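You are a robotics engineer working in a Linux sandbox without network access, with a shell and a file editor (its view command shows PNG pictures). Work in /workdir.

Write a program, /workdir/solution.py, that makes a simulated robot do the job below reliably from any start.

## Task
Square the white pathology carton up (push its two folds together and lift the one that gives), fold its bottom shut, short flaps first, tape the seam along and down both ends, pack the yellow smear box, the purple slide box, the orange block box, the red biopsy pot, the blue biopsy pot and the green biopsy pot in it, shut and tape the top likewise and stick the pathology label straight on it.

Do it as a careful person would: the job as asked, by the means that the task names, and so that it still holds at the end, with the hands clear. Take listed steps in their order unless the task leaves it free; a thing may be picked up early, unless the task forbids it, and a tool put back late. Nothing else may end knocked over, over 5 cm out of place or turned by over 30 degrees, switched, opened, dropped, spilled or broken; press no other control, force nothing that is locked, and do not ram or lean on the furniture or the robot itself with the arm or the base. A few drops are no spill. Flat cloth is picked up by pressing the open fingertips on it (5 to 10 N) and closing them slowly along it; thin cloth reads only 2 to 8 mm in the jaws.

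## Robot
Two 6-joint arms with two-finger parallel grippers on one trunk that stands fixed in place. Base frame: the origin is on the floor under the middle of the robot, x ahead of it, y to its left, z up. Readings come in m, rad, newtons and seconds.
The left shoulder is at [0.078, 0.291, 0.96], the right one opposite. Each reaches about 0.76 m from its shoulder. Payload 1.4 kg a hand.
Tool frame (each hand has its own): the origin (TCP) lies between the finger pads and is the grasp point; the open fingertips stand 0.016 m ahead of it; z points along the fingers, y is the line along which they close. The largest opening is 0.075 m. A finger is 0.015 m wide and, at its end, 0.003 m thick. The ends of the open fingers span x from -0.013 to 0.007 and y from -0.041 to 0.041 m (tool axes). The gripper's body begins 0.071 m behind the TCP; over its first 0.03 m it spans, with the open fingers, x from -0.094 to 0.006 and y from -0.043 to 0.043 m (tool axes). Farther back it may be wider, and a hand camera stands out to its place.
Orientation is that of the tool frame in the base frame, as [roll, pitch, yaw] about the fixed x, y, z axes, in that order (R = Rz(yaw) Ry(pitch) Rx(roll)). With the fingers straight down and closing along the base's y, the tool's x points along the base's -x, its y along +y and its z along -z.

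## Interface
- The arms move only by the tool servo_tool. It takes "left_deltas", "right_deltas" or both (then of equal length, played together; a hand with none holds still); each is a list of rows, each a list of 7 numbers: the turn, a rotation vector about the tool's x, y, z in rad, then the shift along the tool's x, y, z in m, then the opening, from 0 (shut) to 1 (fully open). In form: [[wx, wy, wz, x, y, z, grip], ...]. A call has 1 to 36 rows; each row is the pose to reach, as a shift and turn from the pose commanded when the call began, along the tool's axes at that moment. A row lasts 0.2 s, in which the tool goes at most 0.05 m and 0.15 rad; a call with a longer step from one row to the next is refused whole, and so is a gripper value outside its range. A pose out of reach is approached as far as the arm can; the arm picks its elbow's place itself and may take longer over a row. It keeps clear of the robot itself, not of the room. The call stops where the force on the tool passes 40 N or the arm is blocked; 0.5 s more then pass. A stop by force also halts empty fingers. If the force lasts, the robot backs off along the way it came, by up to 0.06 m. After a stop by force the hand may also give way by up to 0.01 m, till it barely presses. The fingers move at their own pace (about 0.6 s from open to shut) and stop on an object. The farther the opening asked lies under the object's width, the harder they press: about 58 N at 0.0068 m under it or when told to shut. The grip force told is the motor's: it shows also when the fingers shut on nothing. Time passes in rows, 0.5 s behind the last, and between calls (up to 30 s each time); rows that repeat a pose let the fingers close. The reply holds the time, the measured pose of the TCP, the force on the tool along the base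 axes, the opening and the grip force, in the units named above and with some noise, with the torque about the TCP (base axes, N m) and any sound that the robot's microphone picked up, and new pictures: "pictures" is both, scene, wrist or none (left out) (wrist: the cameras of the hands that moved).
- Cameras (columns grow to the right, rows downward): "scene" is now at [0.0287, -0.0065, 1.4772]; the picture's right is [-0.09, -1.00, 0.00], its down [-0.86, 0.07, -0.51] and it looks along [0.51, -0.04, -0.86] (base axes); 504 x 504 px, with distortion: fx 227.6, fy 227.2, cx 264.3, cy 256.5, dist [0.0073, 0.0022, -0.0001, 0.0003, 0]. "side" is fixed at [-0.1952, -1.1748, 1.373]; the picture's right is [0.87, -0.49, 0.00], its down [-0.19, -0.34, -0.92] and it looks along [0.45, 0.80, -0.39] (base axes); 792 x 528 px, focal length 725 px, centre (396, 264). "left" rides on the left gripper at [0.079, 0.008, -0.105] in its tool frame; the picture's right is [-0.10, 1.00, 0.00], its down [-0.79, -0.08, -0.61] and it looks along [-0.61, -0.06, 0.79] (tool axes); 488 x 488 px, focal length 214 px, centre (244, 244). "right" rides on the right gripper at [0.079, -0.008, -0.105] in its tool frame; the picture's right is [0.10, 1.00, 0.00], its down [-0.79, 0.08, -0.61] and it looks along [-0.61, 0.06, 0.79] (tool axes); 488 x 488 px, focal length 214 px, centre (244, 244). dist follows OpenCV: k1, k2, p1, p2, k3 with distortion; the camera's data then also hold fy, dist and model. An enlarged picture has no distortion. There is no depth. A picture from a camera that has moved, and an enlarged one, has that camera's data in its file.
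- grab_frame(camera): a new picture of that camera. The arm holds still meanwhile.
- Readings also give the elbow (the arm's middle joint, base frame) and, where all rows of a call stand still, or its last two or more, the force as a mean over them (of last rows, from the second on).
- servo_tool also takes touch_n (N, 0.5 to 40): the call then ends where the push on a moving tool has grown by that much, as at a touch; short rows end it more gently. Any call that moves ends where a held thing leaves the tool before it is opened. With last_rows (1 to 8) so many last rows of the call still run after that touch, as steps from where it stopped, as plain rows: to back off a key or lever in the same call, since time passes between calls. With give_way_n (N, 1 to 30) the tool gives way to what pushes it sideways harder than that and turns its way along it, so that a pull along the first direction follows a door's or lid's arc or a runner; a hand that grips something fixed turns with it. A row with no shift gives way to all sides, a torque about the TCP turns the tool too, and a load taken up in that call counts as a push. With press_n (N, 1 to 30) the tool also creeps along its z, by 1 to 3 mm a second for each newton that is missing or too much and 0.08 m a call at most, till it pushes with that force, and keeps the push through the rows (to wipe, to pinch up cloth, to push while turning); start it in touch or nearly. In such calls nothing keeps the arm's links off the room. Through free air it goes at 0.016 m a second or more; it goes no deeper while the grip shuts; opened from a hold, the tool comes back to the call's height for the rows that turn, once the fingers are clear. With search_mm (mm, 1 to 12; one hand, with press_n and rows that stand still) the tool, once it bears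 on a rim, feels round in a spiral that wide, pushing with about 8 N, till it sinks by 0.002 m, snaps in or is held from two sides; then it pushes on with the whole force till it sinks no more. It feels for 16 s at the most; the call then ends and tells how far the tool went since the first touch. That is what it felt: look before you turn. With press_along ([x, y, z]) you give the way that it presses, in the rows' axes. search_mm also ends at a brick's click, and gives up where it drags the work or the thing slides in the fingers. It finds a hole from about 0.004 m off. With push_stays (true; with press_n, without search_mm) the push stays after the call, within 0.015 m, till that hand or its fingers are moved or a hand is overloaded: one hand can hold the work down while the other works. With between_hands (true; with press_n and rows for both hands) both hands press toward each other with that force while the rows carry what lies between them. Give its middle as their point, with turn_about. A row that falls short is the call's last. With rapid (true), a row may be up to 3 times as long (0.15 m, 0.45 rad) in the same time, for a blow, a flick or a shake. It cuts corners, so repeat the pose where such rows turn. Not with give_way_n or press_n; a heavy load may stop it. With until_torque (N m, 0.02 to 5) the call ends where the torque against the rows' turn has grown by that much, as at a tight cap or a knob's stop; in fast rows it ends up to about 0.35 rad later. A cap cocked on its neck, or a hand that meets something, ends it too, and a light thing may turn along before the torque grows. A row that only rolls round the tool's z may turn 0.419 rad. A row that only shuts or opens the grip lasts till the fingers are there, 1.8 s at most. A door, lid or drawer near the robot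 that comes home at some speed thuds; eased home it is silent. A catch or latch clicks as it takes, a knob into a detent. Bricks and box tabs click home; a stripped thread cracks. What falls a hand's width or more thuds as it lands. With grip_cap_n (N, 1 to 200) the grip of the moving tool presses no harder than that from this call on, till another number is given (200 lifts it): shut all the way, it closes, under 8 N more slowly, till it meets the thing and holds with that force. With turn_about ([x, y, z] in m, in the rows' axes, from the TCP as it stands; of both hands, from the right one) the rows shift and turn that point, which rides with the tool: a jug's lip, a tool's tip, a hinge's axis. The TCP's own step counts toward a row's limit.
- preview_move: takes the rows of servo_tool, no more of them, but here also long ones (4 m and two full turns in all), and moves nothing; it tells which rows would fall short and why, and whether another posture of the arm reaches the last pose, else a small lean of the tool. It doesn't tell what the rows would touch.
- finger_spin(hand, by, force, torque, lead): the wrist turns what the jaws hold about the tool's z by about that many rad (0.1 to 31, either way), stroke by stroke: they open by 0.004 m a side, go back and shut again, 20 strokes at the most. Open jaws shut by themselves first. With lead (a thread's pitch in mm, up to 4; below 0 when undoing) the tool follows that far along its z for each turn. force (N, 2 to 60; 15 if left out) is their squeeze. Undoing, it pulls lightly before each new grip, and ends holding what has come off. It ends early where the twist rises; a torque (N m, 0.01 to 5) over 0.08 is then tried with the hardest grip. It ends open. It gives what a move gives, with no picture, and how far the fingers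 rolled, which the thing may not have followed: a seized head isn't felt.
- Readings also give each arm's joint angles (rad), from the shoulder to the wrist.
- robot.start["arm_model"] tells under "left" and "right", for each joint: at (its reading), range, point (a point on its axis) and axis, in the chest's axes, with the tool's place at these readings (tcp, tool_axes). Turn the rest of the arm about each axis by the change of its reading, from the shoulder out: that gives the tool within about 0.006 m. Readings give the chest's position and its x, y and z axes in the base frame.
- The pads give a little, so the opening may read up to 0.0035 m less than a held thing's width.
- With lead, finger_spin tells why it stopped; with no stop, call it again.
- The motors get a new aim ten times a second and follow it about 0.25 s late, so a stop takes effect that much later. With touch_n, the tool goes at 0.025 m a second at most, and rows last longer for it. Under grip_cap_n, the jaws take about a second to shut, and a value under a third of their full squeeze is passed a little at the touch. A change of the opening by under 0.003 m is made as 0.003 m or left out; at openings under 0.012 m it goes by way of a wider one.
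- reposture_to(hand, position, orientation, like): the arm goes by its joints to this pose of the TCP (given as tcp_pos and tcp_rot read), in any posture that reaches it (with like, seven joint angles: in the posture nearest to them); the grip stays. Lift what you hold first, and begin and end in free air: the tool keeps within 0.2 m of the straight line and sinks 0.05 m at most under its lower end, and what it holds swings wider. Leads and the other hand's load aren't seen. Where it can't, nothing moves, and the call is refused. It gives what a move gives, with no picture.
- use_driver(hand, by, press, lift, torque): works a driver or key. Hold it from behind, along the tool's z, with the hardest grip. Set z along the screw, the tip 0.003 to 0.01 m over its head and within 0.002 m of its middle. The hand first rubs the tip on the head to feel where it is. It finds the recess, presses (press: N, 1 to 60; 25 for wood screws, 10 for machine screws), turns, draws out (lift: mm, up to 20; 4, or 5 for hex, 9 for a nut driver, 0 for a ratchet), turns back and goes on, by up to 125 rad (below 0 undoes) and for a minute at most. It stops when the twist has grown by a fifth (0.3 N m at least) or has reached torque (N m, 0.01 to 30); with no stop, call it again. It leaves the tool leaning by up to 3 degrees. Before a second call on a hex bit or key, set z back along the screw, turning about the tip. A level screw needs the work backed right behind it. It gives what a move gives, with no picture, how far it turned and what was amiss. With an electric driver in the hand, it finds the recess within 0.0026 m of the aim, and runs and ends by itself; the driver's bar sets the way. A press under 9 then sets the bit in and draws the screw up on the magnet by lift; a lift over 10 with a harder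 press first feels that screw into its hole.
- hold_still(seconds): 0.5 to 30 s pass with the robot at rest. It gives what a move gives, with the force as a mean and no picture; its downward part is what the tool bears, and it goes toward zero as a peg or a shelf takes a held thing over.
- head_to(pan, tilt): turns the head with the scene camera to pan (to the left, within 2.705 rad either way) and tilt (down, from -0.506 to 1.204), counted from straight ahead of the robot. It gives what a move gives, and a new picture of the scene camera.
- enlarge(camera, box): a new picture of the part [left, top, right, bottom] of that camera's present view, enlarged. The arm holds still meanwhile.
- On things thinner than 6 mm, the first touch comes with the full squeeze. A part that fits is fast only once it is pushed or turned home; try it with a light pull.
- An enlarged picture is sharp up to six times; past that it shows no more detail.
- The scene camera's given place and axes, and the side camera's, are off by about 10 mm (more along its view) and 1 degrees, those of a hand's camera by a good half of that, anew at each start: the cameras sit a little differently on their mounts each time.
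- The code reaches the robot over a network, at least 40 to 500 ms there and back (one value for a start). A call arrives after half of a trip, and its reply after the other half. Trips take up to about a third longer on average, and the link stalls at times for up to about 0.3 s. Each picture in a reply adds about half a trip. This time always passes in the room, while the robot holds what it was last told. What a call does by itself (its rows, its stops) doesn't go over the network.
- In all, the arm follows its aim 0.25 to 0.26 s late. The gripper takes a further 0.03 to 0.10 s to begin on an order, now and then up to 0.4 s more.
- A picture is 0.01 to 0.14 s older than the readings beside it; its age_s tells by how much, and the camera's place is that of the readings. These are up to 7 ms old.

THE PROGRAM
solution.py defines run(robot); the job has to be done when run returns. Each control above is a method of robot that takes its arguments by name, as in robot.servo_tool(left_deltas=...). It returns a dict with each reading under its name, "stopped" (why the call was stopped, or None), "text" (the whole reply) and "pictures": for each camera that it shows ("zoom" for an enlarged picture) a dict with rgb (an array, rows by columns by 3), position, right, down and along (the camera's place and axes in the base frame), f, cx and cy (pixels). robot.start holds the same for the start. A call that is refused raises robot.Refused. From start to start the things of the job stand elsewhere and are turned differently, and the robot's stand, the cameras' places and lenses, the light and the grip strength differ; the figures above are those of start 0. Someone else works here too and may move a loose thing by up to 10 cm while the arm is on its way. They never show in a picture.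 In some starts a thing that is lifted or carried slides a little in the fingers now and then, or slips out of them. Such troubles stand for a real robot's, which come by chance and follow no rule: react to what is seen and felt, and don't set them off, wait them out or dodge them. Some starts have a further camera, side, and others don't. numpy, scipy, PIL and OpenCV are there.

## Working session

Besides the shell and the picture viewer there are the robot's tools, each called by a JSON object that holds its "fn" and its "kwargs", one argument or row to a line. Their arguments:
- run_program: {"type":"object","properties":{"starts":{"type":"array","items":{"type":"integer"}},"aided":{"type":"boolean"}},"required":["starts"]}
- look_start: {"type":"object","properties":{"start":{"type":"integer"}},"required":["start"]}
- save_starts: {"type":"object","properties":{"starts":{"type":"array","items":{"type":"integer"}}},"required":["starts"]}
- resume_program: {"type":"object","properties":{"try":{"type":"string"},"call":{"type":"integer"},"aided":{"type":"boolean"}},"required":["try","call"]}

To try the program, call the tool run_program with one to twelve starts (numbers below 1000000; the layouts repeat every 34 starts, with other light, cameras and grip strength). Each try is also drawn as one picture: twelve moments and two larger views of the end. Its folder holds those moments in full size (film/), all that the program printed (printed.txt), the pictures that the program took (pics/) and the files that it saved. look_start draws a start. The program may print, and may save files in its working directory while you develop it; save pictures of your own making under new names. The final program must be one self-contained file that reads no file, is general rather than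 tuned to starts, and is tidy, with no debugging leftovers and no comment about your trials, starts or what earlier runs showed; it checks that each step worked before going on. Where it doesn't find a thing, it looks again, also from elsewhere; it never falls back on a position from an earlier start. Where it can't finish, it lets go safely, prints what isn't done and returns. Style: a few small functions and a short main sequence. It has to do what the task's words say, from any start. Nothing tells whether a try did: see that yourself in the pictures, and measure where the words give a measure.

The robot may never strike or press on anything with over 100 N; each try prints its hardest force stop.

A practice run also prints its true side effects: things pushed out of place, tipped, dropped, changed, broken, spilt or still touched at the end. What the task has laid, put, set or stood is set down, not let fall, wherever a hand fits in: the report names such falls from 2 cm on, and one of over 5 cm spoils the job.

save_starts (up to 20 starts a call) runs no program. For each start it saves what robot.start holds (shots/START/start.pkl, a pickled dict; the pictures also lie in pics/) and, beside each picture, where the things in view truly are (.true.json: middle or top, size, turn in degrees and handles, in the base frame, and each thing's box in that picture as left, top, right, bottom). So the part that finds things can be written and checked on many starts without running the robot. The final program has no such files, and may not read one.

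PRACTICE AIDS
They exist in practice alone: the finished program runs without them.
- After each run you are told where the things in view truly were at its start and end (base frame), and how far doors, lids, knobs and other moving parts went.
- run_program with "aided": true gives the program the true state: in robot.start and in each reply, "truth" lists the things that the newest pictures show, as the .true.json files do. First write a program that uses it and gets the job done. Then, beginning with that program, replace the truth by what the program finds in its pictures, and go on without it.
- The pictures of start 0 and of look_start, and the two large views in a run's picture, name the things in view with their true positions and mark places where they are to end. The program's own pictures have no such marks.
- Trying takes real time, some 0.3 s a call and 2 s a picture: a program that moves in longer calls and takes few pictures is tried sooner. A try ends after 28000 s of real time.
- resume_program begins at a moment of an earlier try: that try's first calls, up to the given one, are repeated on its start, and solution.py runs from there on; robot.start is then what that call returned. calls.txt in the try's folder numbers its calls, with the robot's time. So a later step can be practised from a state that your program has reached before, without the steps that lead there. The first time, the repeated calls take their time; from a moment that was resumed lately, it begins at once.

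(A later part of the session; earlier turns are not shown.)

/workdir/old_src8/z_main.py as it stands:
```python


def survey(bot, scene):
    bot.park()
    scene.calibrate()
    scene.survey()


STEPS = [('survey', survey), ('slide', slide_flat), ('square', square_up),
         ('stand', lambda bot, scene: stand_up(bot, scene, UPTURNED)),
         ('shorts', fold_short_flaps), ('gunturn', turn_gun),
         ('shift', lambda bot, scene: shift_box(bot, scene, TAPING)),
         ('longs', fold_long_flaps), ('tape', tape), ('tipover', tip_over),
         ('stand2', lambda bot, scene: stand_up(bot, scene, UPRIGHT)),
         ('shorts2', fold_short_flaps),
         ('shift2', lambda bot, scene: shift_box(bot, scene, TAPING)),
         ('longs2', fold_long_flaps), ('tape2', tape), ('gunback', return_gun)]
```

```bash
cd /workdir && cat src/a_motion.py
```

```text
"""Squares a flat carton up, shuts and tapes its bottom, packs it, shuts and tapes its top and labels it."""
import copy

import cv2
import numpy as np
from scipy.optimize import least_squares
from scipy.spatial.transform import Rotation

HANDS = ('left', 'right')
ENDS = (('left', 1), ('right', -1))
TABLE = 0.74
Z = np.array([0., 0., 1.])
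NO_PUSH = np.zeros(3)


class Trouble(Exception):
    """A step did not work."""


# ---------------------------------------------------------------- geometry

def sind(a):
    return np.sin(np.radians(a))


def cosd(a):
    return np.cos(np.radians(a))


def unit(v):
    return np.asarray(v, float) / np.linalg.norm(v)


def bearing(v):
    return np.degrees(np.arctan2(v[1], v[0]))


def wrap(a, period=360):
    return (a + period / 2) % period - period / 2


def turn(v):
    return Rotation.from_rotvec(v).as_matrix()


def turn_of(R):
    return Rotation.from_matrix(R).as_rotvec()


def yawed(a):
    return turn(np.radians(a) * Z)


def frame(z, x):
    z = unit(z)
    x = unit(x - z * (x @ z))
    return np.column_stack([x, np.cross(z, x), z])


def lean(ahead, side, pitch, tilt=0):
    """Tool frame that points down, pitched toward ahead and tilted toward side, with its camera behind."""
    return frame(sind(pitch) * ahead + cosd(pitch) * (sind(tilt) * side - cosd(tilt) * Z), -ahead)


def beads(*segments):
    """Spheres (x, y, z, radius) along segments (start, end, radius)."""
    rows = [np.r_[p, r] for a, b, r in segments
            for p in np.linspace(a, b, 2 + int(np.linalg.norm(np.subtract(b, a)) / max(r, 0.012)))]
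    return np.array(rows).reshape(-1, 4)


def distance(points, block):
    """Signed distance of points from a block (centre, axes, half sizes)."""
    centre, axes, half = block
    d = np.abs((points - centre) @ axes) - half
    return np.linalg.norm(np.maximum(d, 0), axis=-1) + np.minimum(d.max(-1), 0)


# ---------------------------------------------------------------- arms

class Chain:
    """Kinematics of one arm."""
    USED = [0, 1, 3, 4, 5, 6]

    def __init__(self, start, name):
        model, chest = start['arm_model'][name], np.array(start['chest position'])
        self.zero = np.array(model['at'])[self.USED]
        self.low, self.high = np.array(model['range'])[self.USED].T
        self.points = np.array(model['point'])[self.USED] + chest
        self.axes = np.array([unit(a) for a in np.array(model['axis'])[self.USED]])
        self.cross = np.array([np.cross(np.eye(3), a) for a in self.axes])
        self.tcp = np.array(model['tcp']) + chest
        self.tool = Rotation.from_matrix(np.array(model['tool_axes']).T).as_matrix()

    def links(self, q):
        """Tool place and frame, joint places and joint axes, for one posture or many."""
        d = (np.asarray(q) - self.zero)[..., None, None]
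        turns = np.eye(3) + np.sin(d) * self.cross + (1 - np.cos(d)) * (self.cross @ self.cross)
        R, t = np.broadcast_to(np.eye(3), d.shape[:-3] + (3, 3)), 0
        points, axes = [], []
        for k, (p, a) in enumerate(zip(self.points, self.axes)):
            points.append(R @ p + t)
            axes.append(R @ a)
            R = R @ turns[..., k, :, :]
            t = points[-1] - R @ p
        return R @ self.tcp + t, R @ self.tool, np.stack(points, -2), np.stack(axes, -2)

    def pose(self, q):
        return self.links(q)[:2]

    def jacobian(self, q):
        p, _, points, axes = self.links(q)
        return np.vstack([np.cross(axes, p - points).T, axes.T])

    def near(self, p, R, q, rounds=40, tip=NO_PUSH, margin=0):
        """The posture next to q that comes nearest to a pose of the tip, and by how much it misses; the turn gives way first."""
        low, high = self.low + margin, self.high - margin
        for _ in range(rounds):
            p0, R0, points, axes = self.links(q)
            p0 = p0 + R0 @ tip
            miss = np.r_[p - p0, 0.03 * turn_of(R @ R0.T)]
            J = np.vstack([np.cross(axes, p0 - points).T, 0.03 * axes.T])
            J *= np.where(J.T @ miss > 0, q < high, q > low)
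            step = J.T @ np.linalg.solve(J @ J.T + 2e-5 * np.eye(6), miss)
            q = np.clip(q + step * 0.4 / max(0.4, np.abs(step).max()), low, high)
            if np.abs(step).max() < 1e-4:
                break
        return q, np.linalg.norm(miss)

    def solve(self, p, R, tip=NO_PUSH, most=1e-4):
        """A posture for a pose of the tip, or None."""
        facing = np.radians(bearing(p - R @ (tip + [0.044, 0, 0.15]) - self.points[0])) * self.axes[0][2]
        found = []
        for roll in (0, -1.6, 1.6):
            found.append(self.near(p, R, np.array([facing, 0.4, 1.4, 0.6, 1.57, roll]), 25, tip, 0.04))
            if found[-1][1] < 1e-4:
                break
        q, miss = min(found, key=lambda result: result[1])
        return q if miss < most else None

    def slack(self, q):
        return np.minimum(q - self.low, self.high - q).min()


class Arm:
    """One arm: where its tip is wanted, how hard it is to push, and the command that makes the soft joints do so.
    told is the arm as its readings and commands have it; chain is the arm with its joints' offsets allowed for."""
    MISS = 0.008
    STIFFNESS = np.array([80., 80., 80., 10., 10., 10.])
    FRICTION = np.array([0.005, 0.015, 0.016, 0.02, 0.019, 0.017])
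    PALM = beads(*[((x, -0.028, -0.086), (x, 0.028, -0.086), 0.017) for x in (-0.079, -0.044, -0.009)],
                 ((-0.044, 0, -0.125), (-0.044, 0, -0.17), 0.036),
                 ((0.085, 0, -0.108), (0.085, 0, -0.108), 0.022), ((0.085, 0, -0.108), (-0.01, 0, -0.14), 0.008))
    FINGER = beads(((0.004, 0.001, 0.014), (0.002, 0.007, -0.015), 0.003), ((0.002, 0.007, -0.015), (-0.004, 0.015, -0.06), 0.009),
                   ((-0.011, 0.001, 0.014), (-0.036, 0.005, -0.017), 0.003), ((-0.036, 0.005, -0.017), (-0.083, 0.008, -0.056), 0.006),
                   ((-0.02, 0.015, -0.035), (-0.055, 0.015, -0.058), 0.01))

    def __init__(self, name, start):
        self.name = name
        self.told, self.chain = Chain(start, name), Chain(start, name)
        self.grip = 1.0
        self.tip = np.zeros(3)
        self.drop()
        self.read(start)
        self.restart()

    def read(self, reply):
        self.reading = np.array(reply[self.name + '_tcp_pos']), Rotation.from_euler('xyz', reply[self.name + '_tcp_rot']).as_matrix()
        self.q = self.told.near(*self.reading, np.array(reply[self.name + '_joint angles'])[Chain.USED], 5)[0]
        self.pos, self.rot = self.chain.pose(self.q)
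        self.width = reply[self.name + '_gripper_width']

    def restart(self):
        self.p, self.R, self.sent = self.pos, self.rot, self.reading
        self.wanted = self.asked = self.q
        self.push, self.way, self.bend = NO_PUSH, np.zeros(6), np.zeros(6)

    def correct(self, offsets):
        self.chain.zero = self.told.zero - offsets
        (self.pos, self.rot), (self.p, self.R) = self.chain.pose(self.q), self.chain.pose(self.wanted)

    def take(self, weight, centre, shape):
        self.weight, self.centre, self.cargo = weight, np.asarray(centre, float), shape

    def drop(self):
        self.take(0.0, NO_PUSH, beads())

    @property
    def at(self):
        return self.pos + self.rot @ self.tip

    @property
    def goal(self):
        return self.p + self.R @ self.tip

    def error(self):
        return np.linalg.norm(self.at - self.goal) + 0.1 * np.linalg.norm(turn_of(self.rot @ self.R.T))

    def posture(self, p, R, most=1e-4):
        return self.chain.solve(p, R, self.tip, most)

    def reaches(self, *poses):
        return all(self.posture(*pose[:2]) is not None for pose in poses)

    def command(self):
        self.asked = np.clip(self.wanted + self.way * self.FRICTION + self.bend, self.chain.low + 0.01, self.chain.high - 0.01)
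        return (*self.told.pose(self.asked), self.grip)

    def aim(self, q, grip, push):
        self.way = np.where(np.abs(q - self.wanted) > 3e-4, np.sign(q - self.wanted), self.way)
        self.p, self.R = self.chain.pose(q)
        self.wanted, self.grip, self.push = q, grip, push
        lift = self.weight * Z
        twist = np.cross(self.R @ self.centre, lift) + np.cross(self.R @ self.tip, push)
        self.bend = self.chain.jacobian(q).T @ np.r_[push + lift, twist] / self.STIFFNESS
        return self.command()

    def reach(self, p, R, grip, push):
        q, miss = self.chain.near(p, R, self.wanted, tip=self.tip, margin=0.04)
        dev('miss', self.name, miss)
        if miss > self.MISS:
            raise Trouble(f'the {self.name} hand cannot reach {np.round(p, 3)}')
        return self.aim(q, grip, push)

    def learn(self, normal=None):
        """Put what is left of the error down to the command; in touch with a face, take the face's place as felt."""
        if normal is not None:
            self.p = self.p + normal * ((self.at - self.goal) @ normal)
            self.wanted = self.chain.near(self.p, self.R, self.wanted)[0]
        error = self.wanted - self.q
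        self.sent = self.told.pose(self.asked - error)
        self.way = np.where(np.abs(error) > 0.15 * self.FRICTION, np.sign(error), self.way)
        return self.command()

    def body(self, q, grip=None):
        """Centres and radii of spheres that cover the hand, its load and the arm; the upper arm's come last."""
        p, R, points, _ = self.chain.links(q)
        finger = self.FINGER + [0, 0.0375 * (self.grip if grip is None else grip), 0, 0]
        hand = np.vstack([finger, finger * [1, -1, 1, 1], self.PALM, self.cargo])
        centres, radii = [p[..., None, :] + hand[:, :3] @ np.swapaxes(R, -1, -2)], [hand[:, 3]]
        for k, count, radius in ((3, 3, 0.046), (2, 7, 0.042), (1, 6, 0.04)):
            t = np.linspace(0, 1, count)[:, None]
            centres.append(points[..., k + 1, None, :] * (1 - t) + points[..., k, None, :] * t)
            radii.append(np.full(count, radius))
        return np.concatenate(centres, -2), np.concatenate(radii)


class Bot:
    """Both arms, and the things that their free moves go round."""

    def __init__(self, robot):
        self.robot, self.last = robot, robot.start
        self.arm = {h: Arm(h, robot.start) for h in HANDS}
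        level = np.eye(3)
        self.things = {'table': ([0.7, 0, TABLE - 0.1], level, [0.53, 1.2, 0.1]),
                       'platform': ([0.0426, 0, 0.819], level, [0.1216, 0.4354, 0.035]),
                       'mast': ([-0.02, 0, 1.2], level, [0.07, 0.07, 0.4]), 'head': ([0, 0, 1.5], level, [0.13, 0.13, 0.13])}

    def call(self, name, **arguments):
        reply = getattr(self.robot, name)(**arguments)
        if 'left_tcp_pos' in reply:
            self.last = reply
            for arm in self.arm.values():
                arm.read(reply)
        return reply

    def heard(self, sound):
        return any(line.startswith('heard') and sound in line for line in self.last['text'].split('\n'))

    def play(self, rows, **options):
        """Send rows of commanded poses (p, R, grip), in as many calls as they need."""
        done, total = 0, max(map(len, rows.values()))
        while done < total:
            deltas = {}
            for h, poses in rows.items():
                p0, R0 = self.arm[h].sent
                deltas[h] = np.array([[*turn_of(R0.T @ R), *(R0.T @ (p - p0)), g] for p, R, g in poses[done:done + 36]])
            n = min(1 + np.argmax(np.r_[np.linalg.norm(d[:-1, :3], axis=1) > 1.8, True]) for d in deltas.values())
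            reply = self.call('servo_tool', rapid=True, **{h + '_deltas': d[:n].tolist() for h, d in deltas.items()}, **options)
            done += n
            for h in rows:
                self.arm[h].sent = rows[h][done - 1][:2]
            if reply['stopped']:
                return self.after_stop(rows)
        return True

    def after_stop(self, moved):
        """A stop makes both hands' commands their measured poses; a hand that was only holding takes up its push again."""
        for h, arm in self.arm.items():
            arm.sent = arm.reading
            if h in moved or not arm.push.any():
                arm.restart()
        for h, arm in self.arm.items():
            if arm.push.any():
                push, arm.push = arm.push, NO_PUSH
                self.go(h, push=push)
        return False

    def move(self, paths, speed=0.15, spin=0.6, rest=1, **options):
        """paths: hand -> waypoints (p, R, grip, push), None or left out for unchanged, passed in step by the hands."""
        rows = {h: [] for h in paths}
        for k in range(max(map(len, paths.values()))):
            legs, n = {}, 1
            for h, way in paths.items():
                arm = self.arm[h]
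                now = (arm.goal, arm.R, arm.grip, arm.push)
                p, R, grip, push = [a if b is None else b for a, b in zip(now, (*way[min(k, len(way) - 1)], None, None, None))]
                legs[h] = now, p - now[0], turn_of(arm.R.T @ R), grip, push - arm.push
                n = max(n, *(np.linalg.norm(legs[h][i]) / most for i, most in ((1, 0.2 * speed), (2, 0.2 * spin), (4, 2))))
            n = int(np.ceil(n - 1e-6))
            for h, (now, shift, twist, grip, more) in legs.items():
                rows[h] += [self.arm[h].reach(now[0] + shift * t, now[1] @ turn(twist * t), grip, now[3] + more * t)
                            for t in np.arange(1, n + 1) / n]
        return self.play({h: r + r[-1:] * rest for h, r in rows.items()}, **options)

    def go(self, h, p=None, R=None, grip=None, push=None, **options):
        return self.move({h: [(p, R, grip, push)]}, **options)

    def both(self, steps, **options):
        return self.move({h: [step[h] for step in steps] for h in steps[0]}, **options)

    def use(self, tip):
        for arm in self.arm.values():
            arm.tip = tip

    def settle(self, *hands, within=0.002, tries=2):
        for _ in range(tries):
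            off = [h for h in hands or HANDS if self.arm[h].error() > within]
            if any(self.arm[h].error() > 0.07 for h in off):
                raise Trouble('a hand is held up')
            if off:
                self.play({h: [self.arm[h].learn()] * 2 for h in off})

    def track(self, steps, speed=0.05, within=0.004, most=8):
        """Pass the steps one by one; what a tip falls short by is added to its push, up to most newtons."""
        extra = {h: NO_PUSH for h in steps[0]}
        for step in steps:
            for _ in range(3):
                self.move({h: [(p, R, g, push + extra[h])] for h, (p, R, g, push) in step.items()}, speed=speed, rest=0)
                short = {h: self.arm[h].goal - self.arm[h].at for h in step}
                for h in step:
                    more = extra[h] + 180 * short[h]
                    extra[h] = more * most / max(np.linalg.norm(more), most)
                if max(map(np.linalg.norm, short.values())) < within:
                    break

    def clearance(self, h, q, grip=None, but=()):
        """The least gap between an arm in these postures and the things, the other arm and its own shoulder."""
        arm, other = self.arm[h], self.arm[HANDS[h == 'left']]
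        centres, radii = arm.body(q, grip)
        gaps = [(distance(centres, block) - radii)[..., :-6].min(-1) for name, block in self.things.items() if name not in but]
        for mine, places, sizes in ((slice(None), *other.body(other.wanted)),
                                    (slice(-16), arm.chain.points[1] - np.outer([0, 0.05, 0.1], Z), 0.035)):
            squares = (centres[..., mine, :] ** 2).sum(-1)[..., None] + (places ** 2).sum(-1) - 2 * centres[..., mine, :] @ places.T
            gaps.append((np.sqrt(np.abs(squares)) - radii[mine, None] - sizes).min((-1, -2)) - 0.015)
        return np.min(gaps, axis=0)

    def route(self, h, goal, grip, but):
        """Postures from the present one to the goal, by way of two others where the straight way is not clear."""
        arm, chance = self.arm[h], np.random.default_rng(0)
        ends = np.array([arm.wanted, goal])
        room = self.clearance(h, ends, grip, but)

        def judged(middle):
            corners = np.vstack([ends[0], middle, ends[1]])
            way = np.vstack([np.linspace(a, b, 2 + int(np.abs(b - a).max() / 0.04))[1:] for a, b in zip(corners, corners[1:])])
            wanted = np.min([np.abs(way - q).max(1) * 0.06 + r - 0.004 for q, r in zip(ends, room)], axis=0).clip(None, 0.03)
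            lack = (wanted - self.clearance(h, way, grip, but)).clip(0)
            cost = 80 * np.linalg.norm(lack) + np.linalg.norm(np.diff(corners, axis=0), axis=1).sum()
            return cost, (lack / np.maximum(wanted, 0.006)).max(), middle, way

        def raised(up, back):
            return np.array([arm.chain.near(p + up * Z - back * R[:, 2], R, q, 8)[0] for q, p, R in zip(ends, *arm.chain.pose(ends))])

        best = judged(np.linspace(*ends, 4)[1:3])
        if best[1] > 0.1:
            best = min([best] + [judged(raised(up, back)) for up in (0, 0.04, 0.08, 0.14) for back in (0, 0.05)], key=lambda way: way[0])
        for k in range(500):
            if best[1] < 0.1 + k / 1000:
                return best[3]
            trial = best[2] + chance.normal(0, chance.choice([0.04, 0.1, 0.25]), 6) * chance.choice([[1, 0], [0, 1], [1, 1]])[:, None]
            best = min(best, judged(np.clip(trial, arm.chain.low + 0.08, arm.chain.high - 0.08)), key=lambda way: way[0])
        raise Trouble(f'the {h} hand finds no free way')

    def travel(self, h, p, R, grip=None, speed=0.35, but=()):
        """Move a hand's tip through free air to a pose."""
        arm = self.arm[h]
        grip = arm.grip if grip is None else grip
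        goal = arm.posture(p, R, arm.MISS)
        if goal is None:
            raise Trouble(f'the {h} hand cannot reach {np.round(p, 3)}')
        dev('miss', h, 0.03 * np.linalg.norm(turn_of(R.T @ arm.chain.pose(goal)[1])))
        self.settle(h, within=0.014)
        way = np.vstack([arm.wanted, self.route(h, goal, max(grip, arm.grip), but)])
        places, frames = arm.chain.pose(way)
        twists = Rotation.from_matrix(frames[1:] @ frames[:-1].transpose(0, 2, 1)).magnitude()
        lengths = np.max([np.linalg.norm(np.diff(places, axis=0), axis=1), 0.28 * twists, 0.28 * np.abs(np.diff(way, axis=0)).max(1)], axis=0)
        along = np.r_[0, np.cumsum(lengths + 1e-6)]
        n = 2 + int(1.3 * along[-1] / (0.2 * speed))
        t = np.arange(1, n + 1) / n
        marks = along[-1] * (0.5 * t + 0.25 * (1 - np.cos(np.pi * t)))
        rows = [arm.aim(q, grip, NO_PUSH) for q in np.column_stack([np.interp(marks, along, joint) for joint in way.T])]
        if not self.play({h: rows + rows[-1:]}):
            raise Trouble(f'the {h} hand was stopped on its way')

    def park(self, *hands):
        """Put hands aside, out of the head camera's view of the table; if none are named, those that are free."""
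        for h, side in ENDS:
            arm, out = self.arm[h], yawed(55 * side)
            place = np.array([0.25, 0.57 * side, 1.0])
            if (h in hands or not (hands or arm.weight or arm.push.any())) and np.linalg.norm(arm.p - place) > 0.01:
                R = lean(out[:, 0], out[:, 1], 15)
                self.travel(h, place + R @ arm.tip, R)
```

```bash
cd /workdir && cat src/c_job.py
```

```text
# ---------------------------------------------------------------- the carton

TIP = np.array([-0.0035, 0, 0.016])
FOLDING, TAPING, LABELLING = Pose((0.425, 0), 20, 0), Pose((0.508, -0.016), 55, 0), Pose((0.49, 0), 20, 0)


def approach(bot, find, poses, close_up=lambda: None, known=None):
    """Bring hands to the poses (p, R, grip) that belong to a thing, and look again from there until it stays where it is."""
    thing, before = known or find(), None
    for _ in range(5):
        for h, pose in poses(thing).items():
            bot.travel(h, *pose[:3])
        if before is not None and thing.off(before) < 0.025:
            bot.settle(*poses(thing), tries=3)
            return thing
        before, thing = thing, close_up() or find()
    raise Trouble('a thing does not stay in its place')


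def slide_flat(bot, scene):
    """Press on the flat carton with both hands and slide it to where they can get at its folds."""
    goal = scene.spot(Pose((0.42, 0), 5, TABLE), 0.11, 0.2, 25)

    def pressing(flat, share=0, z=0.05, force=0):
        swing = np.clip(goal.angle - flat.angle, -45, 45)
        line = Pose(flat.top + share * (goal.top - flat.top), swing * (share - 0.5), TABLE)
        return {h: (line.at(0, 0.1 * s, z), lean(line.U, -s * line.V, 25, 20), 0, -force * Z) for h, s in ENDS}

    for _ in range(4):
        if scene.find_flat().off(goal) < 0.03:
            return
        bot.use(TIP)
        flat = approach(bot, scene.find_flat, pressing)
        bot.both([pressing(flat, 0, 0.009), pressing(flat, 0, 0.009, 6)], speed=0.04)
        bot.both([pressing(flat, share, 0.009, 6) for share in (0.3, 0.7, 1.03)], speed=0.05)
        bot.both([pressing(flat, 1, 0.009), pressing(flat, 1)], speed=0.08)
        scene.expect_box(Pose(goal.top, flat.angle + np.clip(goal.angle - flat.angle, -45, 45), TABLE))


def square_up(bot, scene):
    """Push the two folds together, lift the right one and fold it past square, as it springs back."""
    left, right = bot.arm['left'], bot.arm['right']

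    def at_folds(flat, z=0.05):
        R = lean(flat.U, flat.V, 20)
        return {'left': (flat.at(0, 0.195, z + 0.003), turn(-np.radians(38) * flat.U) @ R, 0),
                'right': (flat.at(0, -0.193, z), turn(np.radians(16) * flat.U) @ R, 1)}

    left.tip, right.tip = np.array([0.002, -0.003, 0.016]), np.array([0.002, -0.0375, 0.016])
    flat = approach(bot, scene.find_flat, at_folds)
    X = -flat.V
    bot.both([at_folds(flat, 0.02)])
    bot.settle()
    bot.move({h: [pose, (None, None, None, -3 * Z)] for h, pose in at_folds(flat, 0).items()}, speed=0.03)
    pl, pr = np.r_[left.goal[:2], left.at[2]], np.r_[right.goal[:2], right.at[2] + 0.008]
    bot.go('right', pr, push=NO_PUSH, speed=0.03)
    bot.settle('right', within=0.0007, tries=3)
    bot.move({'left': [(pl + 0.008 * X,)], 'right': [(pr - 0.018 * X,)]}, speed=0.01)
    bot.move({'left': [(None, None, None, 4 * X - 2 * Z)], 'right': [(None, None, None, -4 * X)]}, speed=0.03)
    pr, span = right.at.copy(), np.linalg.norm(right.at - left.at)
    for force in range(8, 33, 4):
        up = min(0.025, (force - 4) * 0.003)
        along = force * (X + up / 0.37 * Z)
        bot.move({'left': [(None, None, None, along - 2 * Z)], 'right': [(pr + up * Z, None, None, -along)]}, speed=0.03)
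        dev('say', 'squeeze', force, span, span - np.linalg.norm(right.at - left.at), right.at[2] - pr[2])
        if span - np.linalg.norm(right.at - left.at) > 0.012:
            break

    def fold(a, along, down):
        return pr + 0.15 * ((cosd(a) - 1) * X + sind(a) * Z) - 0.012 * Z, None, None, -along * X - down * Z

    bot.move({'left': [(None, None, None, 4 * X - 3 * Z)], 'right': [fold(20, 4, 0)]}, speed=0.03)
    bot.move({'left': [(None, None, None, 2 * X - 3 * Z)], 'right': [fold(a, 2, max(0, a - 55) / 5) for a in range(20, 96, 5)]}, speed=0.06)
    bot.go('right', *fold(98, 0.5, 10))
    dev('square')
    bot.move({'left': [(None, None, None, NO_PUSH), (left.goal - 0.03 * X + 0.03 * Z,), (left.goal - 0.17 * X + 0.13 * Z,)]})
    bot.move({'right': [fold(a, 0, 10) for a in range(100, 121, 5)]}, speed=0.06)
    dev('120')
    bot.move({'right': [fold(a, 0, 8) for a in range(125, 141, 5)]}, speed=0.06, rest=30)
    dev('overfolded')
    bot.move({'right': [fold(a, 0, 2) for a in range(140, 84, -5)]}, speed=0.08)
    dev('back')
    bot.move({'right': [(fold(a, 0, 0)[0] + way, None, None, NO_PUSH) for a, way in ((85, 0.005 * Z), (75, 0.012 * Z), (85, 0.05 * (X + Z)))]}, speed=0.05)
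    dev('left')
    scene.expect_box(flat.moved(0, 0.075).raised(LYING))
    bot.park()


def stand_up(bot, scene, rim):
    """Pinch the upper flap at the lying carton's near end, and stand the carton with that end up."""
    h = 'left' if scene.box.top[1] > 0.12 else 'right'
    arm, box = bot.arm[h], scene.spot(FOLDING.raised(rim), 0.0765, 0.1115, 15)

    def across(U, pitch):
        return frame(sind(pitch) * U - cosd(pitch) * Z, dict(ENDS)[h] * np.cross(Z, U))

    def at_flap(tube, back=0.05, down=0.025):
        R = across(tube.U, 55)
        return {h: (tube.at(-0.0505 - back, 0, -down) - 0.056 * R[:, 2], R, 1)}

    def tilted(a, up):
        tall = rim - TABLE + 0.068
        p = box.at(0.153 * cosd(a) - tall * sind(a) - 0.0765, 0, TABLE - rim + tall * cosd(a) + 0.153 * sind(a) + up)
        return p, across(box.U, 25 - 0.25 * a)

    arm.tip = np.zeros(3)
    tube = approach(bot, scene.find_box, at_flap)
    bot.both([at_flap(tube, 0), at_flap(tube, 0, 0)], speed=0.06)
    bot.go(h, grip=0, rest=7, grip_cap_n=20)
    bot.move({h: [(arm.goal + 0.11 * Z,), tilted(20, 0.03)]}, speed=0.12)
    dev('carried')
    bot.move({h: [tilted(20, -0.002)]}, speed=0.04)
    bot.go(h, grip=0.4, rest=2, grip_cap_n=200)
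    bot.move({h: [tilted(a, -0.005) for a in (15, 8, 0)]}, speed=0.06)
    bot.go(h, arm.goal - 0.06 * arm.R[:, 2], grip=0.6)
    scene.expect_box(box)
    bot.park()


def on_flap(hinge, inward, R, a, force, grip=0, radius=0.057):
    """The fingertip's waypoint for pressing a flap to a degrees from upright."""
    along, out = sind(a) * inward + cosd(a) * Z, sind(a) * Z - cosd(a) * inward
    gap = 0.002 + 0.0095 * abs(R[:, 0] @ out) + 0.003 * abs(R[:, 1] @ out)
    return hinge + radius * along + gap * out, R, grip, -force * out


def plough(bot, scene, h, side):
    """Push a short flap in, with the other hand behind the carton."""
    other = HANDS[h == 'left']

    def ready(box):
        n = -side * box.V
        R = lean(-n, box.U, 53, 15) if other == 'left' else lean(-n, box.U, 35, 20) @ yawed(180)
        return {other: (box.at(0, -0.149 * side, -0.04), R, 1),
                h: (box.at(0.012, 0.1865 * side, 0.035), lean(n, box.U, 2.5 * side - 7.5, 25), 0)}

    bot.use(TIP)
    box = approach(bot, scene.find_box, ready)
    U, n, R = box.U, -side * box.V, bot.arm[h].R
    hinge, stop = box.at(0.012, 0.1115 * side, 0), box.at(0, -0.119 * side, -0.04)
    bot.go(other, stop, speed=0.1)
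    bot.settle()
    way = [(hinge - 0.045 * n + 0.033 * Z,), (hinge - 0.015 * n + 0.033 * Z, R, 0, 2.5 * n - 3 * Z), (hinge + 0.02 * n + 0.033 * Z,)]
    way += [on_flap(hinge, n, R, 60, 4.5)] + [on_flap(hinge, n, lean(n, U, 0, 20), a, 4.5) for a in (75, 90)]
    bot.move({h: way, other: [(stop, None, 1, -f * n) for f in (0, 2, 2, 1.5, 0.5, 0)]}, speed=0.04)
    dev('ploughed')
    bot.move({h: [on_flap(hinge, n, lean(n, U, 0, 20), a, 0) for a in (70, 50)] + [(hinge + 0.11 * Z - 0.03 * n, lean(n, U, 20, 30))],
              other: [(stop,), (stop,), (stop + 0.04 * n + 0.03 * Z,)]}, speed=0.1)
    scene.expect_flap(LEFT if side > 0 else RIGHT, 45)


def fold_short_flaps(bot, scene):
    """Plough each short flap in, then fold both far past square, as they spring back."""
    def pressed(box, a, force, up=0):
        pitch = np.interp(a, [110, 135, 160], [38, 32, 19])
        return {h: on_flap(box.at(0.012, 0.1115 * s, up), -s * box.V, lean(-s * box.V, box.U, pitch, 17), a, force, radius=0.06) for h, s in ENDS}

    for h, side in ENDS[::-1]:
        plough(bot, scene, h, side)
    bot.use(TIP)
    box = approach(bot, scene.find_box, lambda box: pressed(box, 30, 0, 0.03))
    bot.both([pressed(box, 45, 0), pressed(box, 70, 4)] + [pressed(box, a, a / 24) for a in (90, 105, 120, 135)], speed=0.05, rest=2)
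    dev('overfolded')
    bot.both([pressed(box, a, 0) for a in (110, 90, 75)] + [pressed(box, 75, 0, 0.085)], speed=0.1)
    for flap in (LEFT, RIGHT):
        scene.expect_flap(flap, 80)
    bot.park()


def pinched(box, side, a, back=0, down=0):
    """The left hand's waypoint for holding a long flap by its left end, folded to a degrees."""
    along = cosd(a) * Z - side * sind(a) * box.U
    R = turn(np.radians(10) * (a / 84) ** 3 * box.U) @ frame(-cosd(27) * box.V - sind(27) * along, -along)
    return box.at(0.0765 * side, 0.086, 0) + 0.045 * along - back * R[:, 2], R, None, -down * Z


def pinch(bot, scene, h, pose):
    """Close a hand's fingertips on a flap; pose gives the waypoint for a carton and a distance back along the fingers."""
    bot.arm[h].tip = TIP
    box = approach(bot, scene.find_box, lambda box: {h: (*pose(box, 0.06)[:2], 0.5)})
    bot.move({h: [pose(box, 0)]}, speed=0.08)
    bot.go(h, grip=0, rest=6, grip_cap_n=30)
    return box


def let_go(bot, h):
    arm = bot.arm[h]
    bot.go(h, grip=0.4, rest=3, grip_cap_n=200)
    bot.go(h, arm.goal - 0.06 * arm.R[:, 2])


def shift_box(bot, scene, place, h='left'):
    """Pinch a long flap and slide the carton to a new place."""
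    end = dict(ENDS)[h]

    def held(box, back=0):
        R = frame(-end * cosd(48) * box.V - sind(48) * Z, -Z)
        return box.at(0.0765 * end, 0.045 * end, 0.048) - back * R[:, 2], R

    bot.park(HANDS[h == 'left'])
    box = pinch(bot, scene, h, held)
    goal = scene.spot(place.raised(box.top[2]), 0.0765, 0.1115)
    bot.move({h: [held(Pose(values, values[2], box.top[2])) for values in np.linspace(box.values, goal.values, 7)[1:]]}, speed=0.06, spin=0.35)
    scene.expect_box(goal, 0, scene.flaps)
    let_go(bot, h)


def fold_long_flaps(bot, scene):
    """Fold each long flap with a pinch; for the first, the right fingers keep the short flaps out of its way."""
    for side in (1, -1):
        bot.park('right')
        box = pinch(bot, scene, 'left', lambda box, back: pinched(box, side, 0, back))
        if side == 1:
            bot.arm['right'].tip = TIP
            bot.travel('right', box.at(-0.012, 0, 0.1), lean(box.U, box.V, 36), 1)
            bot.go('right', box.at(-0.012, 0, 0.035))
            bot.settle('right')
            bot.go('right', box.at(-0.012, 0, -0.018), speed=0.05)
        bot.move({'left': [pinched(box, side, a, 0, 4) for a in (15, 30, 45)]}, speed=0.05, spin=0.4)
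        if side == 1:
            bot.move({'right': [(box.at(-0.015, 0, 0.1),), (box.at(-0.06, -0.06, 0.13),)]})
        bot.move({'left': [pinched(box, side, a, 0, 6) for a in (60, 72, 84)]}, spin=0.4, rest=40)
        dev('84')
        bot.move({'left': [pinched(box, side, a) for a in (65, 45)]}, spin=0.4)
        let_go(bot, 'left')
        scene.expect_flap(FAR if side > 0 else NEAR, 43)
        dev('rest.')


def hold_shut(bot, scene):
    """Press both long flaps shut with the open left fingers, one on each."""
    arm = bot.arm['left']

    def over(box, z, grip=1, force=0, share=1):
        middle = 0.038 * (sind(scene.flaps[NEAR]) - sind(scene.flaps[FAR]))
        return box.at(share * middle, 0.06, z), lean(-box.V, box.U, 38), grip, -force * Z

    arm.tip = TIP
    for _ in range(3):
        box = approach(bot, lambda: scene.find_box(FAR, NEAR), lambda box: {'left': over(box, 0.08)})
        bot.move({'left': [over(box, 0.066)]}, speed=0.04)
        bot.settle('left', within=0.001)
        bot.move({'left': [over(box, 0.04), over(box, 0.025, 0.9, 6, 0.5), over(box, 0.01, 0.7, 18, 0)]}, speed=0.04, rest=3)
        scene.expect_box(box, 0, [90] * 4)
        dev('held')
        box = scene.find_box(FAR, NEAR)
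        if min(scene.flaps[[FAR, NEAR]]) > 75:
            return box
        bot.move({'left': [(None, None, None, NO_PUSH), (arm.goal + 0.1 * Z,)]}, speed=0.06)
        scene.expect_box(box, 0, [43, 88] * 2)
    raise Trouble('the long flaps do not shut')


def clasped(p, angle, share=0, gap=0, force=5):
    """Waypoints for a finger pad of each hand on the carton's two ends; share is how far the hands have turned for carrying it."""
    U, V, _ = yawed(angle).T
    pitches, tilt = 15 + (1 - share) * np.array([25, 42]), 25 + 7 * share
    return {h: (p + s * (0.113 + gap) * V, frame(cosd(tilt) * (sind(a) * U - cosd(a) * Z) - s * sind(tilt) * V, -cosd(a) * U - sind(a) * Z),
                1, -s * force * V) for (h, s), a in zip(ENDS, pitches)}


def clasp(bot, scene):
    """Take the shut carton between the hands by the near top corners of its ends. Gives the middle between them."""
    bot.park()
    for h, s in ENDS:
        bot.arm[h].tip = np.array([-0.003, s * 0.0375, 0.016])
    box = approach(bot, scene.find_box, lambda box: clasped(box.at(-0.075, 0, -0.002), box.angle, 0, 0.018))
    grip = box.moved(-0.061, 0, -0.015)
    bot.both([clasped(grip.top, box.angle, 0, 0.012, 0)], speed=0.06)
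    bot.settle()
    bot.both([clasped(grip.top, box.angle, 0, -0.003, 0), clasped(grip.top, box.angle)], speed=0.03)
    dev('squeezed')
    return grip


def unclasp(bot, p, angle, share):
    bot.both([clasped(p + up * Z, angle, share * part, gap, 0) for up, part, gap in ((0, 1, 0), (0, 1, 0.02), (0.06, 0.6, 0.04))], speed=0.08)


def tip_over(bot, scene):
    """Lift the carton by its near side, and let it down on its far side."""
    tube = scene.spot(Pose((0.4865, 0), 8, LYING), 0.15, 0.113)
    edge = tube.moved(-0.1265, 0).raised(TABLE)

    def corner(a):
        return edge.at(0.213 * sind(a - 40), 0, 0.213 * cosd(a - 40))

    grip = clasp(bot, scene)
    lift = [clasped(np.r_[(grip.top + (corner(54) - grip.top) * t)[:2], corner(min(54 * t, 40))[2] + 0.012], grip.angle + (edge.angle - grip.angle) * t, t)
            for t in np.linspace(0, 1, 7)[1:]]
    bot.both(lift, speed=0.05)
    dev('hanging')
    bot.both([clasped(corner(a), edge.angle, 1) for a in range(54, 91, 9)], speed=0.05)
    dev('tipped')
    unclasp(bot, corner(90), edge.angle, 1)
    scene.expect_box(tube)
    bot.park()


def turn_box(bot, scene):
    """Slide the shut carton round to where the right hand can lay the label along it."""
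    box = scene.spot(LABELLING.raised(UPRIGHT), 0.0765, 0.1115)
    grip, goal = clasp(bot, scene), box.moved(-0.061, 0, -0.015)
    bot.both([clasped(np.r_[values[:2], goal.top[2]], values[2]) for values in np.linspace(grip.values, goal.values, 6)[1:]], speed=0.05)
    dev('turned')
    unclasp(bot, goal.top, goal.angle, 0)
    scene.expect_box(box, 0, [90] * 4)
    bot.park()
```

```bash
cd /workdir && cat src/b_eyes.py | head -160 && cat src/z_main.py src/final.py
```

```text
# ---------------------------------------------------------------- pictures

BASE = np.zeros(3), np.eye(3)


def outline(*polygons):
    """The sides of polygons, as segments."""
    return np.concatenate([np.stack([p, np.roll(p, -1, 0)], 1) for p in map(np.asarray, polygons)])


def rectangle(centre, a, b):
    return np.asarray(centre) + np.array([[-1, -1], [1, -1], [1, 1], [-1, 1]]) @ np.array([a, b])


def circle(centre, radius, axes=np.eye(3), count=24):
    angles = np.arange(count) * 360 / count
    return centre + radius * np.column_stack([cosd(angles), sind(angles)]) @ axes.T[:2]


class View:
    """A picture and its camera. mount is the camera's own shift and turn; blind holds the spheres that cover the arms."""

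    def __init__(self, picture, mount, blind=beads(), carrier=BASE):
        p, R = carrier
        self.given = R.T @ (picture['position'] - p), R.T @ np.column_stack([picture[k] for k in ('right', 'down', 'along')])
        self.focal = np.array([picture['f'], picture.get('fy', picture['f'])])
        self.centre = np.array([picture['cx'], picture['cy']]) - 0.5
        self.rgb, self.blind = picture['rgb'].astype(np.float32), blind
        self.tone = cv2.GaussianBlur(np.log(self.rgb + 15), (0, 0), 0.8)
        self.place(mount, carrier)

    def place(self, mount, carrier=BASE):
        (eye, axes), (p, R) = self.given, carrier
        self.eye, self.axes = p + R @ (eye + axes @ mount[:3]), R @ axes @ turn(mount[3:])

    def project(self, points):
        local = (points - self.eye) @ self.axes
        return self.centre + self.focal * local[..., :2] / local[..., 2:]

    def on_level(self, pixels, z):
        rays = np.concatenate([(pixels - self.centre) / self.focal, np.ones(np.shape(pixels)[:-1] + (1,))], -1) @ self.axes.T
        return self.eye + rays * (z - self.eye[2]) / rays[..., 2:]

    def pixel_size(self, point):
        return (point - self.eye) @ self.axes[:, 2] / self.focal[0]

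    def sample(self, image, pixels, border=cv2.BORDER_REPLICATE):
        flat = pixels.reshape(len(pixels), -1, 2).astype(np.float32)
        return cv2.remap(image, flat, None, cv2.INTER_LINEAR, borderMode=border).reshape(pixels.shape[:-1] + image.shape[2:])

    def shows(self, points, panels=np.zeros((0, 4, 3))):
        """Which points lie in the picture, and behind neither an arm nor one of these parallelograms."""
        pixels, rays = self.project(points), points - self.eye
        seen = ((pixels > 3) & (pixels < np.array(self.rgb.shape[1::-1]) - 4)).all(-1) & (rays @ self.axes[:, 2] > 0.03)
        far, spheres = np.linalg.norm(rays, axis=1)[:, None], self.blind[:, :3] - self.eye
        along = rays @ spheres.T / far
        seen &= ~(((spheres ** 2).sum(1) - along ** 2 < self.blind[:, 3] ** 2) & (along > 0.04) & (along < far + self.blind[:, 3])).any(1)
        for corner, a, _, b in panels:
            basis = np.linalg.inv(np.column_stack([a - corner, b - corner, unit(np.cross(a - corner, b - corner))]))
            start, step = basis @ (self.eye - corner), rays @ basis.T
            t = -start[2] / step[:, 2]
            hit = start[:2] + t[:, None] * step[:, :2]
            seen &= ~((t > 0) & (t < 1 - 0.004 / far[:, 0]) & ((hit > -0.01) & (hit < 1.01)).all(1))
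        return seen

    def marks(self, segments, panels):
        """Visible places on the segments: their segment, how far along it they lie, and the normal in the picture."""
        ends = self.project(segments)
        runs = ends[:, 1] - ends[:, 0]
        lengths = np.linalg.norm(runs, axis=1) + 1e-9
        counts = np.ceil(lengths.clip(0, 900) / 9).astype(int)
        index = np.repeat(np.arange(len(segments)), counts)
        share = np.concatenate([(np.arange(n) + 0.5) / n for n in counts])[:, None]
        seen = self.shows(between(segments, index, share), panels)
        return index[seen], share[seen], (runs / lengths[:, None])[index[seen]] @ np.array([[0, 1], [-1, 0]])

    def edges(self, pixels, normals, reach):
        """For each place, how many pixels along its normal the best edge lies, and how strong that is."""
        steps = np.arange(-reach - 2, reach + 3)
        across = pixels[:, None] + steps[:, None] * normals[:, None]
        profile = np.mean([self.sample(self.tone, across + k * normals[:, None, ::-1] * [1, -1]) for k in (-2, 0, 2)], 0)
        slope = np.linalg.norm(profile[:, 2:] - profile[:, :-2], axis=-1)
        before, here, after = slope[:, :-2], slope[:, 1:-1], slope[:, 2:]
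        best = ((here >= before) * (here >= after) * np.sqrt(here) * np.exp(-(steps[2:-2] / reach) ** 2)).argmax(1)
        before, here, after = (a[np.arange(len(best)), best] for a in (before, here, after))
        peak = (here >= before) & (here >= after)
        return best - reach + peak * 0.5 * (after - before) / (np.abs(2 * here - before - after) + 1e-6), here * peak

    def support(self, segments, panels, part):
        """How many places on a part of a wire model lie on clear edges, less half of those that do not."""
        index, share, normals = self.marks(segments[part], panels)
        if not len(index):
            return 0
        strength = self.edges(self.project(between(segments[part], index, share)), normals, 2)[1]
        return (np.clip(strength / 0.15, 0, 1.2) - 0.2).sum()

    def search(self, shape, guess, span, swing):
        """The place (x, y, angle, ...) within span and swing of the guess where most of a wire model lies on edges."""
        step = max(0.004, span / 24)
        blur = step / self.pixel_size(np.r_[guess[:2], 0.8])
        dx, dy = (cv2.Sobel(self.tone, -1, *order) / 4 for order in ((1, 0), (0, 1)))
        maps = [np.clip(np.linalg.norm(dx * cosd(a) + dy * sind(a), axis=-1) / 0.08 - 0.4, 0, 1) *
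                (np.linalg.norm(dx * cosd(a) + dy * sind(a), axis=-1) > 1.8 * np.linalg.norm(dx * sind(a) - dy * cosd(a), axis=-1))
                for a in range(0, 180, 15)]
        maps = np.array([cv2.GaussianBlur(cv2.dilate(cv2.medianBlur(m.astype(np.float32), 3), np.ones((1 + int(blur),) * 2)), (0, 0), blur / 2) for m in maps])
        maps[:, [0, -1]] = maps[:, :, [0, -1]] = 0
        line = np.arange(-span, span + step / 2, step)
        shifts = np.stack(np.meshgrid(line, line, [0]), -1).reshape(-1, 1, 3)
        found = []
        for angle in guess[2] + np.arange(-swing, swing + 1, 3):
            values = np.r_[guess[:2], angle, guess[3:]]
            segments, panels = shape(values)
            index, share, normals = self.marks(segments, panels)
            pixels = np.clip(self.project(between(segments, index, share) + shifts).round().astype(int), 0, np.array(maps.shape[:0:-1]) - 1)
            scores = maps[np.round(bearing(normals.T) / 15).astype(int) % 12, pixels[..., 1], pixels[..., 0]].sum(1) / (len(index) + 20)
            values[:2] += shifts[scores.argmax(), 0, :2]
            found.append((scores.max(), values))
        return max(found, key=lambda pair: pair[0])[1]


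def between(segments, index, share):
    return segments[index, 0] * (1 - share) + segments[index, 1] * share


def fit(shape, guess, spread, views, reaches=(10, 6, 4, 3)):
    """Draw a wire model onto the edges in the views. Gives its values, and for each segment its places seen and those found."""
    values, spread = np.array(guess, float), np.array(spread, float)
    for reach in reaches:
        segments, panels = shape(values)
        marks = [(view, *view.marks(segments, panels)) for view in views]
        marks = [mark for mark in marks if len(mark[1])]
        if not marks:
            return values, np.zeros(len(segments)), np.zeros(len(segments))
        wanted, strength = np.hstack([view.edges(view.project(between(segments, i, s)), n, reach) for view, i, s, n in marks])

        def across(x):
            segments = shape(x)[0]
            return np.concatenate([(view.project(between(segments, i, s)) * n).sum(1) for view, i, s, n in marks])

        slopes = np.column_stack([across(values + 0.01 * d) - across(values - 0.01 * d) for d in np.diag(spread)]) / 0.02
        trust, step = np.clip(strength / 0.06 - 0.5, 0, 1), np.zeros(len(values))
        for scale in np.geomspace(reach, reach / 4, 6):
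            weighted = slopes.T * trust / (1 + ((wanted - slopes @ step) / scale) ** 2) ** 2 / 4
            step = np.linalg.solve(weighted @ slopes + np.eye(len(step)), weighted @ wanted + (guess - values) / spread)
        values = values + step * spread
    index = np.concatenate([mark[1] for mark in marks])
    found = (trust > 0.2) & (np.abs(wanted - slopes @ step) < 2)
    return values, np.bincount(index, minlength=len(segments)), np.bincount(index, found, len(segments))


def survey(bot, scene):
    bot.park()
    scene.calibrate()
    scene.survey()
    for h in HANDS:
        scene.calibrate_hand(h)


STEPS = [('survey', survey), ('slide', slide_flat), ('square', square_up),
         ('stand', lambda bot, scene: stand_up(bot, scene, UPTURNED)),
         ('shorts', fold_short_flaps), ('gunturn', turn_gun),
         ('shift', lambda bot, scene: shift_box(bot, scene, TAPING)),
         ('longs', fold_long_flaps), ('tape', tape), ('tipover', tip_over),
         ('stand2', lambda bot, scene: stand_up(bot, scene, UPRIGHT)),
         ('pack', pack), ('shorts2', fold_short_flaps),
         ('shift2', lambda bot, scene: shift_box(bot, scene, TAPING)),
         ('longs2', fold_long_flaps), ('tape2', tape), ('gunback', return_gun),
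         ('turn', turn_box), ('peel', take_label), ('stick', stick_label), ('rub', rub_label)]


# ---------------------------------------------------------------- the job

def survey(bot, scene):
    bot.park()
    scene.calibrate()
    scene.survey()
    for h in HANDS:
        scene.calibrate_hand(h)


def shut_and_tape(bot, scene):
    shift_box(bot, scene, TAPING)
    fold_long_flaps(bot, scene)
    tape(bot, scene)


JOB = [('finding the things', [survey]),
       ('squaring the carton up', [slide_flat, square_up, lambda bot, scene: stand_up(bot, scene, UPTURNED)]),
       ('shutting and taping the bottom', [fold_short_flaps, turn_gun, shut_and_tape]),
       ('packing', [tip_over, lambda bot, scene: stand_up(bot, scene, UPRIGHT), pack]),
       ('shutting and taping the top', [fold_short_flaps, shut_and_tape, return_gun]),
       ('labelling', [turn_box, take_label, stick_label, rub_label])]


def run(robot):
    bot = Bot(robot)
    scene = Scene(bot)
    for k, (_, steps) in enumerate(JOB):
        try:
            for step in steps:
                step(bot, scene)
        except (Trouble, robot.Refused) as trouble:
            print(f'Stopped: {trouble}. Not done:', ', '.join(name for name, _ in JOB[k:]))
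            return
```

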